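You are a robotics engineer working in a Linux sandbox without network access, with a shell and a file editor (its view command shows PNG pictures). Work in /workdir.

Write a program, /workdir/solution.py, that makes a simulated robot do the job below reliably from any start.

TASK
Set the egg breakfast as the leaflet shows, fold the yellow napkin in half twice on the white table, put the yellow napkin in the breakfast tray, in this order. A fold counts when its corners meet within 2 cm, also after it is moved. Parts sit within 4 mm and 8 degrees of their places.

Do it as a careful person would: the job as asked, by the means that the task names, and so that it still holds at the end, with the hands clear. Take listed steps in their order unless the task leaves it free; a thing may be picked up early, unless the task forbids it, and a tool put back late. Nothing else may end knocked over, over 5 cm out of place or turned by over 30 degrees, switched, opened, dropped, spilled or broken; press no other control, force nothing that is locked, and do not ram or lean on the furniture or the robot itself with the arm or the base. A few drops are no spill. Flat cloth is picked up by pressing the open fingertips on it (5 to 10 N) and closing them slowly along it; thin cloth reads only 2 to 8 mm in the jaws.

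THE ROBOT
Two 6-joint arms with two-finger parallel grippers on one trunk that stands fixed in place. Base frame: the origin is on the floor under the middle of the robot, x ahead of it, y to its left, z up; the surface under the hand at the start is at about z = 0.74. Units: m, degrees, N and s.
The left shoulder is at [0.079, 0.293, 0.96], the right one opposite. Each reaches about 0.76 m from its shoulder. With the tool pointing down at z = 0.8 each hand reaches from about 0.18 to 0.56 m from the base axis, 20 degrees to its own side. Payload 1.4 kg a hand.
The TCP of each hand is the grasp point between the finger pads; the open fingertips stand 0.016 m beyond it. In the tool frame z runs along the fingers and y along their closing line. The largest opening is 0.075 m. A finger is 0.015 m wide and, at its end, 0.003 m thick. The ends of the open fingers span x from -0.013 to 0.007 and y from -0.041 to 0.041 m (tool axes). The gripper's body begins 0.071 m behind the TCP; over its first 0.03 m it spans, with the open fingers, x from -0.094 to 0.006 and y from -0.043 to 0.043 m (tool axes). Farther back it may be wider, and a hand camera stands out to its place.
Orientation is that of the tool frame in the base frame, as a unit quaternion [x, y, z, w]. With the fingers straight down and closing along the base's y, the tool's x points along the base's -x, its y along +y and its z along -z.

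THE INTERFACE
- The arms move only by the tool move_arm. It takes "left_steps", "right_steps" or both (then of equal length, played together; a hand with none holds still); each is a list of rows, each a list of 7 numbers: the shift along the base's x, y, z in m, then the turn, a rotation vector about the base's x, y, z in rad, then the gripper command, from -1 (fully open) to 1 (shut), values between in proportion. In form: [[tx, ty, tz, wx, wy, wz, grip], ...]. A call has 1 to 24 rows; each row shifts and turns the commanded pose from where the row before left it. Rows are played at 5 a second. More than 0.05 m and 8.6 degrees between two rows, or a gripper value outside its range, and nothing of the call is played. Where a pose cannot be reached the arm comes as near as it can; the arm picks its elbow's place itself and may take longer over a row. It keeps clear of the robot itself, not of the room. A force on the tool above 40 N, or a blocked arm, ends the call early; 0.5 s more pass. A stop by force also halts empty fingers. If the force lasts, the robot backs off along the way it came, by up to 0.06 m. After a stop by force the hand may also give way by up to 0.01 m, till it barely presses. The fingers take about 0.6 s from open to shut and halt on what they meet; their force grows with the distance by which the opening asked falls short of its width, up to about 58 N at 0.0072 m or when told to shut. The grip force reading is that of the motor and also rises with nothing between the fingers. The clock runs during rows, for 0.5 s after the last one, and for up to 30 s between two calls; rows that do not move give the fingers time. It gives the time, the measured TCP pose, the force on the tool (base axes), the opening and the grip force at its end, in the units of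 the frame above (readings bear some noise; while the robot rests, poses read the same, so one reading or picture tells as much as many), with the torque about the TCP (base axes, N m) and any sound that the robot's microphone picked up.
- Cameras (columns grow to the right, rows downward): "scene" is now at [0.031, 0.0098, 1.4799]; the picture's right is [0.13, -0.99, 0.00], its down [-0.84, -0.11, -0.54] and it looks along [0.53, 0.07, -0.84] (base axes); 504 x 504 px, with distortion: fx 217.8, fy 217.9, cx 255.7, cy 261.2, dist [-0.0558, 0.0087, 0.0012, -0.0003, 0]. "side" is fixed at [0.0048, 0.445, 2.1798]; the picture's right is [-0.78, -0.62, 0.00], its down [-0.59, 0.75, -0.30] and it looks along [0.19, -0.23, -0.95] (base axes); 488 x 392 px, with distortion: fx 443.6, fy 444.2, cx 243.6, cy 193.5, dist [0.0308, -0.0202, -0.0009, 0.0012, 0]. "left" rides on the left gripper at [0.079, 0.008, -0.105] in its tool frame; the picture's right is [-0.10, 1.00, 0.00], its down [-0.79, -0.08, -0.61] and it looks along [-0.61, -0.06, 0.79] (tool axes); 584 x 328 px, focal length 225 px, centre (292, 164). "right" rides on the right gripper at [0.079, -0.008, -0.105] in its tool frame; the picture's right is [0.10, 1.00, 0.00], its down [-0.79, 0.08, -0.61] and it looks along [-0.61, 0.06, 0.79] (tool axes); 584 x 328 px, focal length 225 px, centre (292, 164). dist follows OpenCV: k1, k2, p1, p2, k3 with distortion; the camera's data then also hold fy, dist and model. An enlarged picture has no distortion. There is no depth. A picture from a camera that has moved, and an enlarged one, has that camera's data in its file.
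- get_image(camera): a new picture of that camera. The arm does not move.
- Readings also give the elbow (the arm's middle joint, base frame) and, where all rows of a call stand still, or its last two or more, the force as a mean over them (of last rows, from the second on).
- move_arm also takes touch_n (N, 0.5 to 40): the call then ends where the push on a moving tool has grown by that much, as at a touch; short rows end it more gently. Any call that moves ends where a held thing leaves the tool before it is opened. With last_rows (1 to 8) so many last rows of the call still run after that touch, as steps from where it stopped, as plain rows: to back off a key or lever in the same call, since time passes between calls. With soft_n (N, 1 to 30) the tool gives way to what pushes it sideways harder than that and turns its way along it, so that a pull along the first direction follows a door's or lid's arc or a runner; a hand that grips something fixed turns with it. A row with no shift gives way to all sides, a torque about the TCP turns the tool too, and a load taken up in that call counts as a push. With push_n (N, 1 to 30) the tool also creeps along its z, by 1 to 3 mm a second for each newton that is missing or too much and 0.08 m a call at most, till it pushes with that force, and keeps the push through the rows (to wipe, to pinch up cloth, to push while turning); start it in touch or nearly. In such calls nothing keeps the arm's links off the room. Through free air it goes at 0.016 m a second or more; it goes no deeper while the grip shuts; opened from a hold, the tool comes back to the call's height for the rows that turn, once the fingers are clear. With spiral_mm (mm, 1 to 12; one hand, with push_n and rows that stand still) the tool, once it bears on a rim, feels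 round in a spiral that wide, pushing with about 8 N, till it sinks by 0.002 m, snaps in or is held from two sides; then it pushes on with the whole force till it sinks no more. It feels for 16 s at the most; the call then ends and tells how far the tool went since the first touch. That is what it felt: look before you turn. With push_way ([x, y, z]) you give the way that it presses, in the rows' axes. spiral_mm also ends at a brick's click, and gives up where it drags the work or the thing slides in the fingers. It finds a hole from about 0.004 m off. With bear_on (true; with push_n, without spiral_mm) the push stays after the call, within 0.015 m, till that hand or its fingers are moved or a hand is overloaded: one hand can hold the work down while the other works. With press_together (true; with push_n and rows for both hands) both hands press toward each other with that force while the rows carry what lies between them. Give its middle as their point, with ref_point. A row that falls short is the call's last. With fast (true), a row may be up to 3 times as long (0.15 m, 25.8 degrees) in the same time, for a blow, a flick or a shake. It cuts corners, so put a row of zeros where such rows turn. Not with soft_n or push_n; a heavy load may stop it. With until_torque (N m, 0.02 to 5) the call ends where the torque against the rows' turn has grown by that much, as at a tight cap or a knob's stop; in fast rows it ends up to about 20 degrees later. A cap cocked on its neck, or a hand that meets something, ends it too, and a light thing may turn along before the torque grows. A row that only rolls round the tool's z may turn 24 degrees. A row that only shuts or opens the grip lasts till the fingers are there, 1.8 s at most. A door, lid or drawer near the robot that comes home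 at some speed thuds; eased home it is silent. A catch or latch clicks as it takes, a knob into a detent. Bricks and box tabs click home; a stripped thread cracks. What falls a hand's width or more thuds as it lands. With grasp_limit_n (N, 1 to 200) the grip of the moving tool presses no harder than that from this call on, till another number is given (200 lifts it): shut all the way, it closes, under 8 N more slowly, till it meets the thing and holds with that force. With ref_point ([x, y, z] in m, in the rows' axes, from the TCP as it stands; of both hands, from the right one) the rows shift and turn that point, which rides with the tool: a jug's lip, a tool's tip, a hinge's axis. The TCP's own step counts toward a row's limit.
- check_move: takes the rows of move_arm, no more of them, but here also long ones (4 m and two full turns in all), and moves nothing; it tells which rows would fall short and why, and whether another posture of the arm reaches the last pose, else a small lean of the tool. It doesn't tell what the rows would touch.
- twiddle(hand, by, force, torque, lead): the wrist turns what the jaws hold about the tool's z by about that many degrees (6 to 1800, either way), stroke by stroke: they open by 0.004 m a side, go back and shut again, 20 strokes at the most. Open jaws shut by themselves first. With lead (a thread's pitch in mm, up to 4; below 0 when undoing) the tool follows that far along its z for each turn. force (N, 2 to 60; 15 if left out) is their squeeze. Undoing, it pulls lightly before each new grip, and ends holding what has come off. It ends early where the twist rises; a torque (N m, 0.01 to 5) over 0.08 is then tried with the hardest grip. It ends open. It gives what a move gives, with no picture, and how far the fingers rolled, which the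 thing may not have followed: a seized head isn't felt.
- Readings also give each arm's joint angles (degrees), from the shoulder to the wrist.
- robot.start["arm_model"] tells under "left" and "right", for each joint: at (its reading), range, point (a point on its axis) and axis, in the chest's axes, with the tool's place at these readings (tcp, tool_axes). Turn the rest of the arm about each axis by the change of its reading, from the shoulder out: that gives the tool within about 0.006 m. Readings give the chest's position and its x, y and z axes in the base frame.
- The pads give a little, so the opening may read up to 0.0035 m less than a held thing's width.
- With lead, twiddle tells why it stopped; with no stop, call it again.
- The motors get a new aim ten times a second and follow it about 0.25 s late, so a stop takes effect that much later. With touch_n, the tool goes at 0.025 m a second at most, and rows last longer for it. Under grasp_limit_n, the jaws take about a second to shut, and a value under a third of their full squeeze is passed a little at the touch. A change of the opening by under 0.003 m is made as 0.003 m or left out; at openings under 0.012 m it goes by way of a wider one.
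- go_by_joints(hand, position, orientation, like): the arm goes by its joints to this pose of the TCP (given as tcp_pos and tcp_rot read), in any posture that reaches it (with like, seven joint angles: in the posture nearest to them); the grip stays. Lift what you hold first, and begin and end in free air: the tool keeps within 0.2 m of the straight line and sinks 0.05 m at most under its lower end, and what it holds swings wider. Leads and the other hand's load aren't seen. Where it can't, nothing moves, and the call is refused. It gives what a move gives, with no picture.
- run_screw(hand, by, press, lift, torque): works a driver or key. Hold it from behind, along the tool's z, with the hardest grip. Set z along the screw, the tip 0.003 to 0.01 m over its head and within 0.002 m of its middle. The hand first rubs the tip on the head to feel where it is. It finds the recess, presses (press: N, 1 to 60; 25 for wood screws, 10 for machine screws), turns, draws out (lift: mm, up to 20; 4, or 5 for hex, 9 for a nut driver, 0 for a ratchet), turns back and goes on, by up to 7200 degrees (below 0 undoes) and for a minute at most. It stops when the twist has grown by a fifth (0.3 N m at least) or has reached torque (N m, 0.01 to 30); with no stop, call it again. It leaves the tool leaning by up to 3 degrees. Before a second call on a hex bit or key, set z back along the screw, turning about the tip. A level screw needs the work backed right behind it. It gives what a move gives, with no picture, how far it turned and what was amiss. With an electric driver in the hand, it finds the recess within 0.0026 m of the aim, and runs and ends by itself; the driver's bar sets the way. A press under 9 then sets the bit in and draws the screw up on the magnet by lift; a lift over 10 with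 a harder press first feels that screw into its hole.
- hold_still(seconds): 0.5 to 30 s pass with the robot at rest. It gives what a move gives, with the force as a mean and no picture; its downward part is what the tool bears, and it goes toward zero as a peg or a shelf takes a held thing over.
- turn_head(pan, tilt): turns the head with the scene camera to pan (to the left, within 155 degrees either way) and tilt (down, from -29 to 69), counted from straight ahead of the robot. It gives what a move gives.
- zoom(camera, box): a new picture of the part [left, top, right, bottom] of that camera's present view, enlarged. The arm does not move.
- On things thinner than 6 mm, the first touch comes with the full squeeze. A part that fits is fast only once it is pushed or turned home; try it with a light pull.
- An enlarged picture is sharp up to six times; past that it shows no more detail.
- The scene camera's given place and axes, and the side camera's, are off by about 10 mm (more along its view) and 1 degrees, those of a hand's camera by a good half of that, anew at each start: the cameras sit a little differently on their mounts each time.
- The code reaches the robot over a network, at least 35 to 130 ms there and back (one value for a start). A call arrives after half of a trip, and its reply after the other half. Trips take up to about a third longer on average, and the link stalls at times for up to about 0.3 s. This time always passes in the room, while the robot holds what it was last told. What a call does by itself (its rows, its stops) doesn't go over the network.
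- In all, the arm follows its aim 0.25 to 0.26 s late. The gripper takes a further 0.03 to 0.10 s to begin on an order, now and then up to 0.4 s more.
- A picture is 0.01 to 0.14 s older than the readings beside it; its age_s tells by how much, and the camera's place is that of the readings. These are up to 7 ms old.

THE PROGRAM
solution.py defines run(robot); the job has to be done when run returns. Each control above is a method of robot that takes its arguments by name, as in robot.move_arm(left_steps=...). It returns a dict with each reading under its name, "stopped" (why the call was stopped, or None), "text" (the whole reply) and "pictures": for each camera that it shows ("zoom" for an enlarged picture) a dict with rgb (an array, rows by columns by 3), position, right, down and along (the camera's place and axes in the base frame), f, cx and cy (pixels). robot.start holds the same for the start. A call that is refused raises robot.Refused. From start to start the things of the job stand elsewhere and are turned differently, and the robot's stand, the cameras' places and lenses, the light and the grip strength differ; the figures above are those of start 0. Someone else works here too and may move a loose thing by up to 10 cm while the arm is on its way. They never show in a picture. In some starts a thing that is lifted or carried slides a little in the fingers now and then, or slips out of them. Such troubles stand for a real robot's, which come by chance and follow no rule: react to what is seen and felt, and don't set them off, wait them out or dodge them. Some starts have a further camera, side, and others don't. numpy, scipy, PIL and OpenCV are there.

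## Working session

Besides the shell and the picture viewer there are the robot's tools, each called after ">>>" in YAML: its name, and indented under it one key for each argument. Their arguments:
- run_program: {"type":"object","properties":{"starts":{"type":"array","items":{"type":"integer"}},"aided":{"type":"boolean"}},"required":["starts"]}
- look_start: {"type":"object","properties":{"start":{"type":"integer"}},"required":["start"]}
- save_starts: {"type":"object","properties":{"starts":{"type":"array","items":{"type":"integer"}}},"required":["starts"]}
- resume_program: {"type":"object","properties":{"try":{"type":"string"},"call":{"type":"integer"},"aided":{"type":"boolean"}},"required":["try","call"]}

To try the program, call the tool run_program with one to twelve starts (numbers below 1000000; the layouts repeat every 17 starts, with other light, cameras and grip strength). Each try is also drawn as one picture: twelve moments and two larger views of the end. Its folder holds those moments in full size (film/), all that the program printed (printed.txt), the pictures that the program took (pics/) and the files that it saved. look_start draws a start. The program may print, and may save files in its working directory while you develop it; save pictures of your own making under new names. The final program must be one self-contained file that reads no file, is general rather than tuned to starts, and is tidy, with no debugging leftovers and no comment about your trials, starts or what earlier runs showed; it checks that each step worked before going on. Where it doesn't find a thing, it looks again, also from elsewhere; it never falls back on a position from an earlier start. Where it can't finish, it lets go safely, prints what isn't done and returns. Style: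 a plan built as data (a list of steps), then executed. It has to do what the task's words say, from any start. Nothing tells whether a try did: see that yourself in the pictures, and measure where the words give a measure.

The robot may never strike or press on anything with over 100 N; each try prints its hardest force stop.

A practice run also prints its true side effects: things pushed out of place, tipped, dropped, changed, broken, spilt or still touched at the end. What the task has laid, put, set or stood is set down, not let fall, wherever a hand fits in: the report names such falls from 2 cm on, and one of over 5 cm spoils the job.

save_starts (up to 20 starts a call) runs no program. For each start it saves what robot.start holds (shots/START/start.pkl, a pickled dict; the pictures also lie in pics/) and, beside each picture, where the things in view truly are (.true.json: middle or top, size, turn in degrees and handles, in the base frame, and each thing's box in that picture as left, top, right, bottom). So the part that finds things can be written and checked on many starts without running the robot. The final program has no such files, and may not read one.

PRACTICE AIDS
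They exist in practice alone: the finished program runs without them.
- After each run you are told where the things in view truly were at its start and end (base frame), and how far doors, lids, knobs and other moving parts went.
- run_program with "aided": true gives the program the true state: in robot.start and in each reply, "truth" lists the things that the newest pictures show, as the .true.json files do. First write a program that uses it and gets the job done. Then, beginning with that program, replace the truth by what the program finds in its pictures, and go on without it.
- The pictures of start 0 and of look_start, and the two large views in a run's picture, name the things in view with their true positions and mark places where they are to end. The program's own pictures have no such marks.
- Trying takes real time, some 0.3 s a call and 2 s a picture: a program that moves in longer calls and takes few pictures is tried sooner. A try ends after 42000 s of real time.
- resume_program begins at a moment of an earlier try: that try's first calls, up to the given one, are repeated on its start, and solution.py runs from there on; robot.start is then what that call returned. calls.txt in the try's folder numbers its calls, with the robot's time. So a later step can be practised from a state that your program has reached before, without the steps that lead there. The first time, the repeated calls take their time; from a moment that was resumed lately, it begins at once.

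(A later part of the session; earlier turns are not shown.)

```bash
cd /workdir && cat src/x_cloth.py src/x_face.py
```

```text
VIEWS=[(0,10,0,.42),(35,10,-15,.38),(-30,25,10,.34)]
def setup(robot,sides):
    c=Cell(robot); body=c.body; b=c.belief
    T=true_pose(robot.truth['breakfast tray'][0]); b.put_tray(T); c.park(*body.arms)
    p=b.look(None,apply(T,box(-.145,.145,-.2,.2,0,.02)))
    b.put_tray(T,1*MM,.4*DEG)
    f=b.see_tray(None,[p],30*MM)
    for a in body.arms[::-1]:
        if a.side in sides:
            c.calibrate(a,VIEWS)
            if a.side=='right': c.park(a)
    return c
def corners(robot): return np.array(robot.truth['yellow napkin'][0]['own_corners'])
def shot(c,label='',around=None):
    robot=c.body.robot; K=corners(robot); y=c.belief.tray[1,3]
    c.belief.look(None,box(.2,.68,y+.08,y+.56) if around is None else around)
    t=robot.truth['yellow napkin'][0]
    robot.say(label,mm(corners(robot)).astype(int).tolist(),t.get('top_z'),t.get('lies_open'))
def st(arm): return f'z{mm(arm.pose[2,3]-TABLE)} F{arm.force[2]} g{mm(arm.gap)}'
def pairs(K): return 'd01 %d d23 %d d03 %d d12 %d'%tuple(1000*norm(K[i,:2]-K[j,:2]) for i,j in ((0,1),(2,3),(0,3),(1,2)))
def level(h): return np.array([np.cos(h),np.sin(h),0])
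def virtual(c):
    for (x,r),sh in zip(TRAY.RINGS,(CUP,SALT,PEPPER,CUP)):
        T=c.belief.tray@pose([x,TRAY.RING_Y,TRAY.FLOOR]); c.things.append(Thing(sh,T))
        if sh is CUP: c.things.append(Thing(BROWN_EGG,shifted(T,.019*Z)))
def hand(k):
    R=pointing(*k[3:]); return pose(k[:3]-R@np.array([np.clip(k[4]/.3,0,1)*6*MM,0,16*MM]),R)
def poses(ks): return {a:hand(k) for a,k in ks.items()}
def stance(c,wish,opening,flat=False,start=None):
    arms=list(wish)
    def make(x): return {a:np.r_[wish[a][:4],x[2*i:2*i+2]] for i,a in enumerate(arms)}
    x0=np.concatenate([wish[a][4:] for a in arms])
    def parts(x):
        Ts=poses(make(x))
        return min(a.margin(shifted(T,.02*Z*flat)) for a,T in Ts.items()),min(c.clearance(a,T,opening,touching=True) for a,T in Ts.items()),c.apart(Ts,opening)
    def cost(x):
        Ts=poses(make(x)); v=((x-x0)**2).sum()/.5**2+(max(0,50*MM-c.apart(Ts,opening))/(10*MM))**2
        for a,T in Ts.items(): v+=(max(0,8*DEG-a.margin(shifted(T,.02*Z*flat)))/(2.5*DEG))**2+(max(0,12*MM-min(a.guard(T),c.clearance(a,T,opening,touching=True)))/(4*MM))**2
        return v
    x=x0.copy() if start is None else np.concatenate([start[a][4:] for a in arms]); best=cost(x); step=12*DEG
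    ways=np.eye(len(x))[::2 if flat else 1]
    while step>1*DEG:
        for d in np.vstack([ways,-ways]):
            v=cost(x+step*d)
            if v<best-1e-4: x,best=x+step*d,v; break
        else: step/=2
    c.why=parts(x),best
    return make(x)
def route(c,first,wishes,opening=4*MM):
    ks=[first]; worst=np.ones(3)
    for w in wishes: ks.append(stance(c,w,opening,start=ks[-1])); worst=np.minimum(worst,c.why[0])
    c.worst=f'margin {worst[0]/DEG:.0f} clear {worst[1]*1000:.0f} apart {worst[2]*1000:.0f}'
    return ks
def through(ks,speed):
    keys={a:np.array([k[a] for k in ks]) for a in ks[0]}
    d=np.max([np.maximum(np.linalg.norm(np.diff(k[:,:3],axis=0),axis=1),.14*np.linalg.norm(np.diff(k[:,3:],axis=0),axis=1)) for k in keys.values()],axis=0)
    s=np.r_[0,np.cumsum(d+1e-6)]; e=eased(s[-1],speed)*s[-1]
    return {a:[hand(r) for r in np.array([np.interp(e,s,c) for c in k.T]).T] for a,k in keys.items()}
def go(c,first,wishes,speed=.08,label='go',rest=0,opening=4*MM):
    ks=route(c,first,wishes,opening); paths=through(ks,speed)
    m=min(a.margin(T) for a,P in paths.items() for T in P)
    r=c.body.move(paths,free=False,rest=rest)
    c.body.robot.say(label,c.worst,f'{m/DEG:.0f}',[(st(a),mm(a.pose[:3,3]-paths[a][-1][:3,3]).round().astype(int).tolist(),(ks[-1][a][4:]/DEG).round().astype(int).tolist()) for a in paths])
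    if r['stopped']: raise Trouble('stopped')
    return ks[-1]
def pair(c,M,z,h,half,tilts=(0,0),leans=(0,0)):
    return {a:np.r_[M[:2]+s*half*level(h)[:2],TABLE+z,h-np.pi*f,t,l*(1-2*f)] for a,s,t,l,f in zip(c.body.arms,(1,-1),tilts,leans,(half<.11,0))}
def moved(ks,by): return {a:k+np.r_[by,0,0,0] for a,k in ks.items()}
def press(body,Ts,force):
    aims={}
    for a,T in Ts.items():
        a.push=np.zeros(3); aims[a]=[a.aim_at(P) for P in a.line(T,.035)]
        for k in (.33,.66,1,1,1): a.push=-k*force*Z; aims[a].append(a.aim_at(T))
    return body.play(aims)
def unload(body,Ts,by):
    for a in Ts: a.push=np.zeros(3)
    body.move({a:[shifted(T,by*Z)]*2 for a,T in Ts.items()},free=False)
def close(body,arms,to,step=7*MM):
    o=min(a.opening for a in arms); n=max(1,int(round(abs(o-to)/step)))+2*(to==0)
    body.play({a:[shifted(a.aim,(-1)**k*.0002*Y*(k<n-1)) for k in range(n)] for a in arms},{a:np.linspace(o,to,n+1-2*(to==0))[1:] for a in arms})
def pinch(c,ks,force=8,stages=(.055,),opening=OPEN,look=False):
    body=c.body; robot=body.robot; ks=stance(c,ks,opening,True); Ts=poses(ks); why=c.why
    above=stance(c,moved(ks,.06*Z),opening)
    c.travel(poses(above),{a:opening for a in ks})
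    low=moved(ks,.016*Z); body.move(through([above,low],.07),rest=1); body.settle(poses(low),1.5*MM,2)
    rep=lambda n:robot.say(n,[(st(a),mm(a.pose[:2,3]-T[:2,3]).round().astype(int).tolist()) for a,T in Ts.items()])
    robot.say('stance',[round(k[4]/DEG) for k in ks.values()],mm(why[0][1:]),round(why[0][0]/DEG))
    press(body,Ts,4); rep('touched')
    Ts={a:shifted(T,(a.pose[2,3]-T[2,3])*Z) for a,T in Ts.items()}
    for to in (*stages,0):
        unload(body,Ts,4*MM); press(body,Ts,force); close(body,ks,to); rep(f'closed {to}')
        if look:
            for a in Ts: c.belief.look(a,apply(a.pose,box(-.03,.03,-.05,.05,-.01,.016)))
    for a in Ts: a.push=np.zeros(3); a.touch=Ts[a][2,3]-hand(ks[a])[2,3]
    return {a:k+np.r_[0,0,a.touch,0,0,0] for a,k in ks.items()}
def let_go(c,k,way,by=.05):
    c.body.play({a:[a.aim]*2 for a in k},{a:[14*MM] for a in k})
    return go(c,k,[moved(k,by*way),moved(k,by*way+.04*Z),moved(k,by*way+.09*Z)],.06,'let go',opening=14*MM)
def lift_and_lay(c,k,end,h2,way,leans,shots,hang=.14,widen=0,drag=.03,floor=0.):
    L,R=c.body.arms; M=(k[L][:3]+k[R][:3])/2; e=k[L][:3]-k[R][:3]; h=heading(e); half=norm(e[:2])/2+widen
    dz=lambda w:{a:v+np.r_[0,0,a.touch,0,0,0] for a,v in w.items()}
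    tilts=[k[a][4] for a in (L,R)]; s=-np.sign(way@level(h2+np.pi/2)); leans=s*np.array(leans)*DEG; top=hang+.015+floor
    S=end-(hang+drag)*way
    W=[pair(c,M,z,h,half,tilts) for z in (.04,.1,top)]+[pair(c,M+(S-M)*f,top,h+(h2-h)*f,half,tilts,leans*f) for f in np.linspace(0,1,7)[1:]]
    k=go(c,k,map(dz,W),label='lifted',rest=2); shots('lifted')
    W=[pair(c,S+(hang+.005)*f*way,top+(floor+.012-top)*f,h2,half,tilts,leans) for f in (.25,.5,.75,1)]+[pair(c,end,floor+.009,h2,half,tilts,leans)]
    k=go(c,k,map(dz,W),label='laid'); shots('laid')
    return k
def tips(c,a,r=.05): return apply(a.pose,box(-.03,.03,-r,r,-.02,.016))
def eyes(c,arms,r=.05):
    for a in arms: c.belief.look(a,tips(c,a,r) if r else None)
def k3(robot): return mm(corners(robot)-[0,0,TABLE]).round().astype(int).tolist()
def offs(K): return ' '.join(f'{i}{j}:{mm(K[i]-K[j]).round().astype(int).tolist()}' for i,j in ((0,3),(1,2),(0,1),(3,2)) if norm(K[i]-K[j])<.12)
def slide(c,a,p,q,yaw,force=4):
    body=c.body; k={a:np.r_[p[:2],TABLE,yaw,0,0]}; k=stance(c,k,4*MM); above=stance(c,moved(k,.05*Z),4*MM,start=k)
    c.travel(poses(above),{a:0.}); low=moved(k,.014*Z); body.move(through([above,low],.07),rest=1); body.settle(poses(low),1.*MM,2)
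    T=hand(k[a]); T=shifted(T,getattr(a,'touch',0)*Z); press(body,{a:T},force); s0=st(a); p0=a.pose[:3,3]
    U=shifted(T,np.r_[(q-p)[:2],0]); body.play({a:[a.aim_at(P) for P in a.line(U,.03,start=T)+[U,U]]})
    body.robot.say('slid',s0,st(a),'wanted',mm((q-p)[:2]),'got',mm((a.pose[:3,3]-p0)[:2]))
    a.push=np.zeros(3); U=shifted(T,np.r_[(a.pose[:3,3]-T[:3,3])[:2],0]); body.move({a:[shifted(U,z*Z) for z in (.003,.008,.02,.04,.06)]},free=False)
def flat(h,p,cam=-1,roll=0): return pointing(h*DEG,(90-p)*DEG)@rot((cam*90+roll)*DEG*Z)
def put(P,R,spot): return pose(np.asarray(P,float)-R@spot,R)
END=np.array([1,0,16])*MM
def solve(c,a,P,R,give,opening=4*MM,spot=END,start=None,other=None,also=(),room=8*MM):
    """give: sd (deg) of turns about the wished tool axes"""
    give=np.array(give)*DEG; P=np.asarray(P,float)
    def parts(T,o=opening): return a.margin(T),a.guard(T),c.clearance(a,T,o,touching=True),c.apart({a:T,**(other or {})},o)
    def cost(x):
        T=put(P,R@rot(x),spot); v=((x/give)**2).sum()
        for U,o in [(T,opening)]+[f(T) for f in also]:
            m,g,k,p=parts(U,o)
            v+=(max(0,7*DEG-m)/(1.5*DEG))**2+(max(0,12*MM-g)/(3*MM))**2+(max(0,room-k)/(2*MM))**2+(max(0,35*MM-p)/(8*MM))**2
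        return v
    x=min([np.zeros(3)]+([] if start is None else [rotvec(R.T@start[:3,:3])]),key=cost); best=cost(x); step=12*DEG
    ways=np.vstack([np.eye(3),-np.eye(3)]+[[[s,t,0],[s,0,t],[0,s,t]] for s in(.7,-.7) for t in(.7,-.7)])
    while step>1*DEG:
        for k,d in enumerate(ways):
            v=cost(x+step*d)
            if v<best-1e-3: x,best=x+step*d,v; ways=np.roll(ways,-k,0); break
        else: step/=2
    T=put(P,R@rot(x),spot); m,g,k,p=parts(T); z=T[:3,2]
    a.why=f'[{a.side[0]} h{heading(z)/DEG:.0f} p{-np.arcsin(z[2])/DEG:.0f} x{(x/DEG).round().astype(int).tolist()} m{m/DEG:.0f} g{g*1e3:.0f} c{k*1e3:.0f} a{p*1e3:.0f} J{best:.0f}]'
    return T
def along(keys,speed,spot=END):
    """keys: {arm:[T...]} starting at the present pose"""
    P={a:np.array([apply(T,spot) for T in k]) for a,k in keys.items()}
    d=np.max([[max(norm(P[a][i+1]-P[a][i]),.14*norm(rotvec(k[i+1]@inv(k[i])))) for i in range(len(k)-1)] for a,k in keys.items()],axis=0)
    s=np.r_[0,np.cumsum(d+1e-6)]; e=np.interp(eased(s[-1],speed)*s[-1],s,np.arange(len(s))); out={}
    for a,k in keys.items():
        out[a]=[]
        for u in e:
            i=min(int(u),len(k)-2); f=u-i; out[a].append(put(P[a][i]+f*(P[a][i+1]-P[a][i]),blend(k[i],k[i+1],f)[:3,:3],spot))
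    return out
def follow(c,keys,speed=.08,label=None,rest=0,openings=None):
    paths=along({a:[a.target]+k for a,k in keys.items()},speed)
    m=min(a.margin(T) for a,P in paths.items() for T in P); g=min(a.guard(T) for a,P in paths.items() for T in P)
    r=c.body.move(paths,openings,free=False,rest=rest)
    if label: c.body.robot.say(label,f'm{m/DEG:.0f} g{g*1e3:.0f}',[(st(a),mm(a.pose[:3,3]-paths[a][-1][:3,3]).round().astype(int).tolist(),getattr(a,'why','')) for a in paths])
    if r['stopped']: raise Trouble('stopped')
def down(T): return -np.sign(T[2,1])*T[:3,1]      # towards the lower finger
def jaw(T,opening): return shifted(T,-down(T)*opening/2)   # same lower finger, opened
def shut_on(c,a,T,rows=7):
    os_=np.linspace(a.opening,0,rows+1)[1:]
    c.body.move({a:[jaw(T,o) for o in os_]},{a:np.r_[a.opening,os_]},rest=3,free=False)
def rub(c,a,p,q,yaw,force=4):
    body=c.body; R=pointing(yaw); by=np.r_[(q-p)[:2],0]
    T=solve(c,a,np.r_[p[:2],TABLE],R,(15,15,60),also=[lambda T:(shifted(T,by),4*MM),lambda T:(shifted(T,by+.06*Z),4*MM),lambda T:(shifted(T,.05*Z),4*MM)],room=12*MM); why=a.why
    c.travel({a:shifted(T,.05*Z)},{a:0.}); low=shifted(T,.016*Z); body.move({a:a.line(low,.07)},rest=1); body.settle({a:low},1.*MM,2)
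    T=shifted(T,getattr(a,'touch',0)*Z); press(body,{a:T},force); s0=st(a); p0=a.pose[:3,3]
    a.touch=apply(a.pose,END)[2]-TABLE; T=shifted(T,(a.pose[2,3]-T[2,3])*Z)
    U=shifted(T,by); a.push=-force*Z+.5*force*unit(by); body.play({a:[a.aim_at(P) for P in a.line(U,.045,start=T)+[U,U]]})
    body.robot.say('slid',why,s0,st(a),'touch',mm(a.touch),'wanted',mm(by[:2]),'got',mm((a.pose[:3,3]-p0)[:2]))
    a.push=np.zeros(3); U=shifted(T,np.r_[(a.pose[:3,3]-T[:3,3])[:2],0]); body.move({a:[shifted(U,z*Z) for z in (.001,.004,.01,.025,.045,.06)]},free=False)
def edge_grip(c,a,x,h=-60,look=True):
    t=getattr(a,'touch',0); at=lambda out,z:np.array([x,c.left+out*MM,TABLE+t+z*MM])
    T=solve(c,a,at(5,4),flat(h,25),(15,25,10),also=[lambda T:(jaw(shifted(T,[0,.045,-.042]),OPEN),OPEN),lambda T:(jaw(shifted(T,[0,.045,.026]),OPEN),OPEN)]); why=a.why
    K=lambda out,z:jaw(put(at(out,z),T[:3,:3],END),OPEN)
    c.travel({a:K(50,30)},{a:OPEN}); c.body.move(along({a:[a.target,K(50,-38)]},.08),rest=1); c.body.settle({a:K(50,-38)},1.5*MM,2)
    if look: eyes(c,[a],0)
    follow(c,{a:[K(14,-38),K(8,-18),K(5,4)]},.05,'scooped')
    if look: eyes(c,[a],0)
    shut_on(c,a,T); c.body.robot.say('edge grip',why,st(a))
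    if look: eyes(c,[a],0)
    return T
def gather(c,a,M,h,to,force=7,lift=0):
    body=c.body; k=stance(c,{a:np.r_[M[:2],TABLE,h,0,0]},OPEN,True); T=hand(k[a]); above=stance(c,moved(k,.06*Z),OPEN)
    c.travel(poses(above),{a:OPEN}); low=moved(k,.016*Z); body.move(through([above,low],.07),rest=1); body.settle(poses(low),1.5*MM,2)
    press(body,{a:T},4); a.touch=a.pose[2,3]-T[2,3]; T=shifted(T,a.touch*Z); s0=st(a)
    unload(body,{a:T},3*MM); press(body,{a:T},force); close(body,[a],to); body.robot.say('gathered',s0,st(a),'tilt',round(k[a][4]/DEG),'guard',mm(a.guard(T)))
    c.belief.look(a,tips(c,a)); a.push=np.zeros(3)
    body.move({a:[shifted(T,z*Z) for z in (.002,.005,.008)]},free=False); body.grip(a,max(to+.015,.045))
    follow(c,{a:[shifted(T,.05*Z),shifted(hand(above[a]),.02*Z)]},.08)
def enter(c,a,P,h,depth=.025,opening=.06,back=.045):
    P=np.r_[P[:2],TABLE+a.touch+.003]; way=level(h*DEG)
    T=solve(c,a,P+depth*way,flat(h,25,1),(10,20,10),also=[lambda T:(jaw(shifted(T,-back*way),opening),opening),lambda T:(jaw(shifted(T,.05*Z-back*way),opening),opening)],room=6*MM); why=a.why
    S=jaw(shifted(T,-back*way),opening); c.travel({a:shifted(S,.05*Z)},{a:opening}); c.body.move({a:a.line(shifted(S,.003*Z),.06)},rest=1); c.body.settle({a:shifted(S,.002*Z)},1.2*MM,2)
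    eyes(c,[a],0); c.shots('before entry')
    follow(c,{a:[jaw(T,opening)]},.035,'entered'); eyes(c,[a],0)
    shut_on(c,a,shifted(T,.006*Z),6); c.body.robot.say('tunnel grip',why,st(a)); eyes(c,[a],0)
def hfold(c,heads,width,tails,x0,y0):
    L,R=c.body.arms; robot=c.body.robot; last={a:a.target for a in (L,R)}; tail=np.mean(list(tails.values()))
    def keys(W,by={}):
        out={L:[],R:[]}
        for x,z,flip,*mix in W:
            for a in (L,R):
                P=np.array([x,y0+a.sign*width/2,TABLE+a.touch+z])+(tails[a]-tail)*(rot(flip*DEG*Y)@X)*(1 if flip>60 else [1,1,flip/60])+by.get(a,0)
                if mix: P[:2]=P[:2]*mix[0]+(1-mix[0])*P0[a][:2]
                last[a]=solve(c,a,P,flat(heads[a],30-flip/9,-a.sign,-a.sign*flip*.7),(15,20,35),start=last[a],other={b:last[b] for b in last if b is not a}); out[a].append(last[a])
        return out
    P0={a:apply(a.target,END) for a in (L,R)}; hang=.36-tail
    follow(c,keys([(x0+.03,.05,15,.15),(x0+.05,.12,50,.6),(x0+.05,.2,70,1),(x0+.02,hang+.02,80)]),.09,'hung',rest=3); c.shots('hung')
    follow(c,keys([(x0+.02,hang+.003,80),(x0+.075,hang-.035,90),(x0+.14,hang-.1,90),(x0+.21,hang-.175,90)]),.07,'laid half'); c.shots('laid half')
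    K=corners(robot); xe=(K[0,0]+K[1,0])/2+tail if not FAKE else x0+tail
    follow(c,keys([(xe+.1,.115,55),(xe+.04,.06,25),(xe+.005,.028,5)]),.07,'came back'); c.shots('came back')
    K=corners(robot); by={a:np.clip(np.r_[(K[i]-K[j])[:2],0],-.03,.03) for a,i,j in ((L,1,2),(R,0,3))}
    follow(c,keys([(xe+.005,.012,0)],by),.04,'placed',rest=1); c.shots('placed'); eyes(c,[L,R],0)
    T={a:a.target for a in (L,R)}; c.body.move({a:[jaw(T[a],o) for o in (.008,.016,.016)] for a in T},{a:[.016] for a in T},free=False)
    out={a:-unit(T[a][:3,2]*[1,1,0]) for a in T}
    follow(c,{a:[solve(c,a,apply(jaw(T[a],.016),END)+by,T[a][:3,:3],(15,15,15),.016) for by in (.035*out[a]+.012*Z,.05*out[a]+.06*Z)] for a in T},.05,'let go'); c.park(L,R); c.shots('fold 1')
def prepare(robot,sides=('left','right')):
    c=setup(robot,sides); virtual(c); top=robot.truth['white table'][0]['top']; c.near,c.left=top[0]-.34,top[1]+.7
    view=box(c.near-.02,c.near+.44,c.left-.44,c.left+.06,TABLE,TABLE+.05)
    def shots(label): c.belief.look(None,view); robot.say('   ',label,k3(robot),offs(corners(robot)),robot.truth['yellow napkin'][0].get('top_z'))
    c.shots=shots; return c
FAKE=False
```

```bash
cd /workdir && cat src/x_fold.py; grep -n "def flatv" -A12 src/x_cone.py; grep -n "def trail" -A16 src/x_cone.py; sed -n 1,45p src/x_two.py
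```

```text
def feel(b,arm,spot,normal,level_):
    joints=b.JOINTS[arm.side]; base=slice(joints.start+9,joints.start+12); b.P[base,base]+=np.outer(normal,normal)*(4*MM)**2
    height=lambda e:apply(arm.true(arm.q,e),spot)@normal; e=b.x[joints]; H=np.zeros(len(b.x)); H[joints]=[(height(e+s)-height(e))/1e-5 for s in 1e-5*np.eye(15)]
    miss=level_-height(e); sd=np.sqrt(H@b.P@H-(4*MM)**2); gain=b.P@H/(H@b.P@H+(.5*MM)**2); b.x+=gain*miss; b.P-=np.outer(gain,H@b.P)
    for a in b.body.arms: a.errors=b.x[b.JOINTS[a.side]].copy()
    return miss,sd
def tip_corners(gap): return np.array([[x,s*(gap/2+y),z] for x,z in ((6*MM,16*MM),(-5*MM,16*MM),(-13*MM,8*MM)) for y in (0,3*MM) for s in (-1,1)])
def lead(T,gap,normal):
    P=tip_corners(gap)
    if normal[2]==0: P=P[apply(T,P)[:,2]<apply(T,END)[2]]
    return P[(apply(T,P)@normal).argmin()]
def against(T,gap,normal,level_): return shifted(T,(level_-apply(T,lead(T,gap,normal))@normal)*normal)
def touch(c,a,T,normal,level_,force=5):
    body=c.body; T=against(T,a.opening,normal,level_)
    for depth in (1,9,17):
        goal=shifted(T,-depth*MM*normal); aims=[a.aim_at(P) for P in a.line(goal,.035)]
        for k in (.33,.66,1,1,1)[3*(depth>1):]: a.push=-k*force*normal; aims.append(a.aim_at(goal))
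        body.play({a:aims}); held=(apply(a.pose,END)-apply(a.true(a.goal+a.give(a.goal),a.errors),END))@normal
        if held>4.5*MM or FAKE: break
    else: raise Trouble('no touch')
    miss,sd=(0,0) if FAKE else feel(c.belief,a,lead(a.pose,a.opening,normal),normal,level_)
    body.robot.say('touched',normal,'depth',depth,'held',mm(held),'miss',mm(miss),'sd',mm(sd),a.force,a.why)
def slide2(c,a,path,A,B,level_,force):
    d=np.r_[0,np.cumsum(np.linalg.norm(np.diff(path,axis=0),axis=1))]; u=eased(d[-1],.06); pts=np.array([np.interp(u*d[-1],d,k) for k in path.T]).T; aims=[]; last=path[0]
    for p,s in zip(pts,u):
        a.push=-force*Z+.25*force*unit(flatv(p-last)); last=p; aims.append(a.aim_at(against(put(p,blend(A,B,s)[:3,:3],END),0,Z,level_)))
    c.body.play({a:aims+aims[-1:]*2})
def lift_off(c,a,R,height=.055):
    a.push=np.zeros(3); p=apply(a.pose,END); top=solve(c,a,p+height*Z,R,(15,15,15))
    c.body.move({a:[put(p+z*height*Z,blend(pose(rotation=R),top,z*z)[:3,:3],END) for z in (.02,.08,.2,.45,.8,1)]},free=False)
def haul2(c,a,path,thick,wish=None,give=(25,15,60),force=7,miss=None):
    body=c.body; path=np.c_[path[:,:2],np.full(len(path),TABLE+thick)]; n=len(path)-1; out=unit(flatv(path[-1]-a.base))
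    also=[lambda T:(shifted(T,.06*Z+.012*out),4*MM)]; wish=pointing(heading(path[n//2]-a.base)) if wish is None else wish
    A=solve(c,a,path[0],wish,give,also=also,room=12*MM)
    B=solve(c,a,path[-1],A[:3,:3],(15,15,15),also=also,room=12*MM); why=a.why
    A=solve(c,a,path[0],B[:3,:3],(15,15,15),also=also,room=12*MM); a.why+=why
    c.travel({a:shifted(A,.06*Z)},{a:0.}); low=shifted(A,.022*Z); body.move({a:a.line(low,.07)},rest=1); body.settle({a:low},1.5*MM,2)
    touch(c,a,A,Z,TABLE+thick); p0=apply(a.pose,END); path=path+flatv(p0-path[0]); way=unit(path[-1]-path[-2])
    if miss: path[-1]-=min(.010,norm(path[-1]-path[-2]))*way
    slide2(c,a,path,A,B,TABLE+thick,force); end=path[-1]; got=[mm((apply(a.pose,END)-end))]
    for _ in range(2 if miss and not FAKE else 0):
        eyes(c,[a],0); by=np.clip(miss(),-.02,.03)*Y; got.append(mm(by[1]))
        if abs(by[1])<2.5*MM or end[1]+by[1]>c.left-.006: break
        slide2(c,a,np.array([end,end+by]),B,B,TABLE+thick,force); end=end+by
    body.robot.say('dragged',mm((path[-1]-path[0])[:2]),'err',got,st(a)); lift_off(c,a,B[:3,:3])
def moved_by(Q,p,q):
    centre=Q.mean(0); path=p+np.linspace(0,1,12)[:,None]*(q-p); w=trail(centre,.135,path)[-1]
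    return apply(pose(q,rot(w*Z))@pose(-p),Q)
def to_edge(c,a,spot,corner,thick,overhang=.031,x=None):
    """draws the cloth leftwards by a fingertip until corner() overhangs"""
    by=(c.left+overhang-corner()[1])*Y+(0 if x is None else x*X)
    haul2(c,a,np.array([spot,spot+by]),thick,flat(-48,32),(15,25,10),4.5,lambda:c.left+overhang-corner()[1])
def side_grip(c,a,x,h=-47):
    body=c.body; wide=.06; tip=np.array([x,c.left+.009,TABLE+.006]); out=np.array([-.03,.05,0])
    T=solve(c,a,tip,flat(h,27),(15,25,10),also=[lambda T,z=z:(jaw(shifted(T,z*Z+out),wide),wide) for z in (-.033,.03)]); why=a.why
    K=lambda o,z:jaw(put(tip*[1,1,0]+o*out+(TABLE+z*MM)*Z,T[:3,:3],END),wide)
    c.travel({a:K(1,35)},{a:wide}); body.move(along({a:[a.target,K(1,-24),K(.4,-24)]},.08),rest=1); body.settle({a:K(.4,-24)},2*MM,1); eyes(c,[a],0)
    a.why=why; touch(c,a,K(0,-24),Y,c.left,3); a.push=np.zeros(3)
    for clear in (5,10):
        U=against(K(0,-24),wide,Y,c.left+clear*MM); up=shifted(U,.030*Z)
        body.move({a:[U,U]+a.line(up,.05,start=U)},rest=1,free=False); err=a.pose[:3,3]-up[:3,3]
        if err[2]>-5*MM: break
        body.robot.say('stuck',mm(err))
    else: raise Trouble('stuck')
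    eyes(c,[a],0); T=jaw(shifted(up,.002*Z),-wide); shut_on(c,a,T,5); body.robot.say('side grip',why,'err',mm(err),st(a)); eyes(c,[a],0)
    return .3*MM<a.gap<14*MM
def back_out(c,a,by,opening=.05):
    T=a.target; c.body.grip(a,opening,2); follow(c,{a:[solve(c,a,apply(T,END)+b,T[:3,:3],(15,15,15),opening) for b in by]},.06)
def glide(c,keys,speed,label=None,rest=0,give=(15,20,25),opening=4*MM):
    """keys: a list of {arm:(point,wish)}"""
    last={a:a.target for a in keys[0]}; out={a:[] for a in last}
    for k in keys:
        for a,(P,R) in k.items():
            last[a]=solve(c,a,P,R,give,opening,start=last[a],other={b:last[b] for b in last if b is not a}); out[a].append(last[a])
    follow(c,out,speed,label,rest)
def straddle(c,a,P,h,pitch,depth,wide=.07):
    body=c.body; R=flat(h,pitch,0); axis=R[:,2]
    T=solve(c,a,P+depth*axis,R,(10,10,8),wide,also=[lambda T:(shifted(T,-.05*T[:3,2]),wide)]); why=a.why; S=shifted(T,-.05*T[:3,2])
    if norm(a.target[:3,3]-S[:3,3])<.15: body.move({a:a.line(S,.09)},{a:[wide]},rest=1)
    else: c.travel({a:S},{a:wide})
    body.settle({a:S},1.5*MM,2); eyes(c,[a],0); c.shots('before straddle')
    body.move({a:a.line(T,.05)},rest=1,free=False); eyes(c,[a],0); shut_on(c,a,T,1) if 0 else body.play({a:[a.aim]*6},{a:[.05,.03,.015,0,0,0]})
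    body.robot.say('straddled',why,st(a)); eyes(c,[a],0)
    return .3*MM<a.gap<14*MM
def laid_flat(a,K):
    G=apply(a.pose,END); return flatv(G)+norm(K-G)*unit(flatv(K-G))
def release(c,a,wide=.018,back=.034,up=.008):
    T=a.target; c.body.move({a:[jaw(T,o) for o in (wide/2,wide,wide)]},{a:[wide]},free=False); out=-unit(flatv(T[:3,2])); G=apply(jaw(T,wide),END)
    glide(c,[{a:(G+by,T[:3,:3])} for by in (back*out+up*Z,(back+.008)*out+.06*Z)],.05,'let go',give=(15,15,15),opening=wide)
def hfold3(c,now,O,width,length,tension,roll):
    L,R=arms=c.body.arms; robot=c.body.robot; tail=(L.tail+R.tail)/2; half={a:width/2-a.inset+tension/2 for a in arms}; hang=length-tail; h=length/2
    robot.say('holds',[(mm(a.inset),mm(a.tail)) for a in arms]); P0={a:apply(a.target,END) for a in arms}; R0={a:a.target for a in arms}
    rest={L:flat(-48,27),R:rot(-roll*DEG*X)@flat(3,42)}; O=np.r_[O[:2],TABLE]
    def key(s,z,flip,by={}):
        return {a:(O+s*X+z*Z+a.sign*half[a]*Y+(a.tail-tail)*(rot(flip*DEG*Y)@X)+by.get(a,0),rot(.45*flip*DEG*Y)@rest[a]) for a in arms}
    top=key(.02,hang+.02,80); mix=lambda m,n:{a:(P0[a]+[m,m,n]*(top[a][0]-P0[a]),blend(R0[a],pose(rotation=top[a][1]),m)[:3,:3]) for a in arms}
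    glide(c,[mix(.1,.2),mix(.35,.5),mix(.7,.8),top],.11,'hung',rest=3); c.shots('hung')
    if min(a.gap for a in arms)<.3*MM: raise Trouble('lost')
    glide(c,[key(.012,hang+.002,80),key(.065,hang-.035,90),key(.13,hang-.1,90),key(h+.03,h-tail+.008,90)],.08,'laid half'); c.shots('laid half'); eyes(c,arms,0)
    K=now(); lower={L:K[1],R:K[0]}; by={a:np.clip(flatv(lower[a]-O-a.sign*width/2*Y),-.06,.06)*(not FAKE) for a in arms}; mean=(by[L]+by[R])/2
    for a in arms: by[a][1]=mean[1]
    glide(c,[key(tail+.1,.115,55,by),key(tail+.05,.065,25,by),key(tail+.02,.036,5,by)],.07,'came back',rest=1); c.shots('came back'); eyes(c,arms,0)
    K=now(); more={a:np.clip(flatv(K[i])-laid_flat(a,K[j]),-.04,.04)*(not FAKE) for a,i,j in ((L,1,2),(R,0,3))}; robot.say('by',[mm(v[:2]) for v in (*by.values(),*more.values())])
    by={a:by[a]+more[a]+(.02*X if not FAKE else 0) for a in arms}
    glide(c,[key(tail,.018,0,by),key(tail,.009,0,by)],.04,'placed',rest=1); c.shots('placed'); eyes(c,arms,0)
    release(c,R); c.shots('R gone'); release(c,L); c.shots('L gone'); c.park(R)
def fold_over(c,a,now,flip,zs=1.):
    robot=c.body.robot; K=now(); G=apply(a.pose,END); A,B=K[[1,2]].mean(0),K[[0,3]].mean(0); e=unit(flatv(A-B)); f=np.cross(e,Z); turn=rot(heading(f)*Z)
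    alongside,bite=(G-A)@f,np.hypot((A-G)@e,(A-G)[2]) if not FAKE else .022; bite=min(bite,.03); E=flatv(B+alongside*f+bite*e)+TABLE*Z; G=flatv(G)+TABLE*Z
    robot.say('fold over: along',mm(alongside),'bite',mm(bite),'yaw',round(heading(f)/DEG)); h0=heading(a.target[:3,2])/DEG
    key=lambda u,z,s,by=0:{a:(G+u*(E-G)+z*Z+by,rot((36+s*(flip-36))*DEG*f)@flat(-45,0))}
    glide(c,[key(.03,.04,.1),key(.2,.115*zs,.35),key(.5,.155*zs,.65)],.09,'top'); c.shots('top')
    glide(c,[key(.8,.12*zs,.9),key(.92,.07,1),key(.95,.042,1)],.08,'over',rest=1); c.shots('over'); eyes(c,[a],0)
    K=now(); U=K[[1,2]].mean(0); D=U-apply(a.pose,END); flat_=flatv(apply(a.pose,END))+(D@f)*f-np.hypot(D@e,D[2])*e
    by=np.clip(flatv(K[[0,3]].mean(0))-flat_,-.04,.04)*(not FAKE); robot.say('by',mm(by[:2]))
    glide(c,[key(.95,.024,1,by),key(.95,.013,1,by)],.04,'placed',rest=1); c.shots('placed'); eyes(c,[a],0)
    release(c,a,.02,.03,.014)
def carry2(c,a,size,bite,off):
    """off: how far the grip lies ahead of the spine's middle"""
    robot=c.body.robot; tray=c.belief.tray; bed=apply(tray,TRAY.BED); f=tray[:3,1]*np.sign(tray[0,1]); e=np.cross(Z,f); G=apply(a.target,END); long=size-bite; O=bed-size/2*e+(off+np.clip(.36-bed[0],0,.008))*f
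    key=lambda s,z,flip:{a:(O+s*e+z*Z,rot(flip*DEG*f)@rot(heading(f)*Z)@flat(-45,0))}
    up=lambda s,z,flip:{a:(G-s*Y+z*Z,rot(flip*DEG*X)@flat(-45,0))}
    glide(c,[up(.005,.04,45),up(.04,.13,65),up(.07,long+.05,75)],.09,'lifted',rest=1); c.shots('lifted'); eyes(c,[a],0)
    if a.gap<.3*MM: raise Trouble('lost')
    s=-.005
    while a.margin(put(O+s*e+(long+.04)*Z,flat(heading(O+s*e-a.base)/DEG,22),END))<5*DEG and s<.05: s+=.005
    robot.say('reach',mm(s))
    glide(c,[key(s,long+.04,70)],.12,'over bed',rest=3); c.shots('over bed')
    glide(c,[key(s,long+.006,70),key(max(s+.02,.045),long-.022,70),key(.1,long-.075,65),key(long-.012,.035,52),key(long,.012,48)],.06,'laid',rest=1); c.shots('laid'); eyes(c,[a],0)
    release(c,a,.03,.028,.03); c.park(a); c.shots('IN TRAY'); robot.say('bed',mm(apply(inv(tray),corners(robot))-TRAY.BED).round().tolist())
1:def flatv(v): return np.r_[v[:2],0]
2-def trail(centre,gyration,path):
3-    """centre and turn of a sheet that a fingertip draws along the path"""
4-    r=(path[0]-centre)[:2]; turn=0; out=[]
5-    for a,b in zip(path,path[1:]):
6-        u=(b-a)[:2]; w=(r[0]*u[1]-r[1]*u[0])/(gyration**2+r@r); turn+=w
7-        r=np.array([r[0]*np.cos(w)-r[1]*np.sin(w),r[0]*np.sin(w)+r[1]*np.cos(w)]); out.append(turn)
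8-    return np.array(out)
9-def plan_drag(c,Q,goal,turn,spots):
10-    """Q: outline, Q[0] the leading corner"""
11-    centre=Q.mean(0); g=np.linspace(.05,.95,10); pts=np.array([Q[0]+s*(Q[1]-Q[0])+t*(Q[3]-Q[0]) for s in g for t in g]); gy=np.linalg.norm(pts-centre,axis=1).mean(); best=None
12-    s=np.linspace(0,1,25)[:,None]
13-    for p in spots:
2:def trail(centre,gyration,path):
3-    """centre and turn of a sheet that a fingertip draws along the path"""
4-    r=(path[0]-centre)[:2]; turn=0; out=[]
5-    for a,b in zip(path,path[1:]):
6-        u=(b-a)[:2]; w=(r[0]*u[1]-r[1]*u[0])/(gyration**2+r@r); turn+=w
7-        r=np.array([r[0]*np.cos(w)-r[1]*np.sin(w),r[0]*np.sin(w)+r[1]*np.cos(w)]); out.append(turn)
8-    return np.array(out)
9-def plan_drag(c,Q,goal,turn,spots):
10-    """Q: outline, Q[0] the leading corner"""
11-    centre=Q.mean(0); g=np.linspace(.05,.95,10); pts=np.array([Q[0]+s*(Q[1]-Q[0])+t*(Q[3]-Q[0]) for s in g for t in g]); gy=np.linalg.norm(pts-centre,axis=1).mean(); best=None
12-    s=np.linspace(0,1,25)[:,None]
13-    for p in spots:
14-      for bulge in (0,-.08,.08,-.16,.16,-.24):
15-        w=turn
16-        for _ in range(2):
17-            q=goal+rot(w*Z)@(p-Q[0]); path=p+s*(q-p)+4*s*(1-s)*bulge*np.cross(q-p,Z); ws=trail(centre,gy,path); w=ws[-1]
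18-        J=((w-turn)/(4*DEG))**2+(bulge/.12)**2+(max(0,path[:,1].max()-c.left+.013)/.002)**2+(max(0,max(c.near+.02,.265)-path[:,0].min())/.005)**2+(max(0,.06-(p-centre)@unit(q-p)*(norm(q-p)<.2)-.06*(norm(q-p)>=.2))/.03)**2+(max(0,np.linalg.norm(path-[.06,.3,TABLE],axis=1).max()-.48)/.02)**2
class Board:
    def distance(s,p): return np.maximum(outside(p,[-.21,-.0965,0],[.21,.0965,.265]),(-(p[:,1]+.0965)+.27*p[:,2])*.96)
def leaflet(c):
    robot=c.body.robot; t=robot.truth.get('leaflet')
    c.things.append(Thing(Board(),true_pose(t[0]) if t else pose([c.near+.53,c.left-.47,TABLE],rot(-90*DEG*Z))))
def axes_of(Q): return unit(flatv(Q[1]-Q[0]+Q[2]-Q[3])),unit(flatv(Q[3]-Q[0]+Q[2]-Q[1]))
def plan2(c,Q,goal,turn,spots):
    centre=Q.mean(0); g=np.linspace(.05,.95,10); pts=np.array([Q[0]+s*(Q[1]-Q[0])+t*(Q[3]-Q[0]) for s in g for t in g]); gy=np.linalg.norm(pts-centre,axis=1).mean(); best=None
    s=np.linspace(0,1,25)[:,None]
    for p in spots:
      for bulge in (0,-.08,.08,-.16,.16):
        w=turn
        for _ in range(2):
            q=goal+rot(w*Z)@(p-Q[0]); path=p+s*(q-p)+4*s*(1-s)*bulge*np.cross(q-p,Z); ws=trail(centre,gy,path); w=ws[-1]
        J=((w-turn)/(4*DEG))**2+(bulge/.12)**2+(max(0,path[:,1].max()-c.left+.015)/.002)**2+(max(0,max(c.near+.02,.265)-path[:,0].min())/.005)**2+(max(0,.07-(p-centre)@unit(q-p))/.05)**2+(max(0,np.linalg.norm(path-[.06,.3,TABLE],axis=1).max()-.5)/.04)**2
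        if best is None or J<best[0]: best=J,path,w,bulge
    return best
def haul(c,a,path,force=8):
    body=c.body; by=flatv(path[-1]-path[0]); path=np.c_[path[:,:2],np.full(len(path),TABLE)]; n=len(path)-1; up=lambda z:[lambda T:(shifted(T,z*Z),4*MM)]
    A=solve(c,a,path[0],pointing(heading(path[n//2]-a.base)),(25,15,60),also=up(.06),room=12*MM); why=a.why
    B=solve(c,a,path[-1],A[:3,:3],(15,15,15),also=up(.06),room=12*MM); why+=a.why
    A=solve(c,a,path[0],B[:3,:3],(15,15,15),also=up(.06),room=12*MM)
    c.travel({a:shifted(A,.06*Z)},{a:0.}); low=shifted(A,.022*Z); body.move({a:a.line(low,.07)},rest=1); body.settle({a:low},1.*MM,2)
    press(body,{a:shifted(A,getattr(a,'touch',0)*Z)},force); s0=st(a); p0=apply(a.pose,END); a.touch=p0[2]-TABLE
    d=np.r_[0,np.cumsum(np.linalg.norm(np.diff(path,axis=0),axis=1))]; u=eased(d[-1],.06); pts=np.array([np.interp(u*d[-1],d,k) for k in path.T]).T; aims=[]; last=path[0]
    for p,s in zip(pts,u):
        a.push=-force*Z+.35*force*unit(flatv(p-last)); last=p; aims.append(a.aim_at(put(p+a.touch*Z,blend(A,B,s)[:3,:3],END)))
    body.play({a:aims+aims[-1:]*2}); p1=apply(a.pose,END); a.touch=p1[2]-TABLE
    body.robot.say('dragged',why,s0,st(a),'touch',mm(a.touch),'wanted',mm(by[:2]),'got',mm((p1-p0)[:2]))
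    a.push=np.zeros(3); body.move({a:[put(p1+z*Z,B[:3,:3],END) for z in (.001,.004,.01,.025,.045,.06)]},free=False)
def shift(c,a,Q,goal,way):
    Q=np.c_[Q[:,:2],np.full(4,TABLE)]; e,f=axes_of(Q); turn=wrap(way*DEG-heading(f)); W,H=norm(Q[1]-Q[0]),norm(Q[3]-Q[0])
    spots=[Q[0]+s*e+t*f for s in np.arange(.035,W-.03,.025) for t in np.arange(.035,H-.03,.025)]
    J,path,w,b=plan2(c,Q,np.r_[goal[:2],TABLE],turn,spots)
    c.body.robot.say('plan',f'J{J:.1f} turn {turn/DEG:.0f} {w/DEG:.0f} bulge {b}',mm(path[0]-Q[0]),mm(path[0]),mm(path[-1])); haul(c,a,path)
    return apply(pose(path[-1],rot(w*Z))@pose(-path[0]),Q)
def hold(a,K,e,f,out):
    """notes how the hand holds corner K; out: 1 at the right corner, -1 at the left"""
    G=apply(a.pose,END); a.inset,a.tail=out*(K-G)@e,(G-K)@f; a.flat=rot(-heading(f)*Z)@a.target[:3,:3]
def take2(c,a,corner,bisector,depth=.032):
    t=a.touch-1.5*MM; h=np.clip(bisector,-65,-48); way=level((h+bisector)/2*DEG); depth=min(depth,(corner[1]-c.left-.002)/-way[1]); tip=np.r_[(corner+depth*way)[:2],TABLE+t+3*MM]
    T=solve(c,a,tip,flat(h,27),(15,25,10),also=[lambda T,z=z:(jaw(shifted(T,z*Z-.055*unit(flatv(T[:3,2]))),.06),.06) for z in (-.025,.03)]); why=a.why
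    back=-unit(flatv(T[:3,2])); K=lambda out,z:jaw(shifted(T,out*MM*back+z*MM*Z),.06)
    c.travel({a:K(55,30)},{a:.06}); c.body.move(along({a:[a.target,K(55,-25)]},.08),rest=1); c.body.settle({a:K(55,-25)},1.5*MM,1)
    follow(c,{a:[K(24,-25),K(17,-8),K(8,3),K(0,5)]},.05,'scooped')
```

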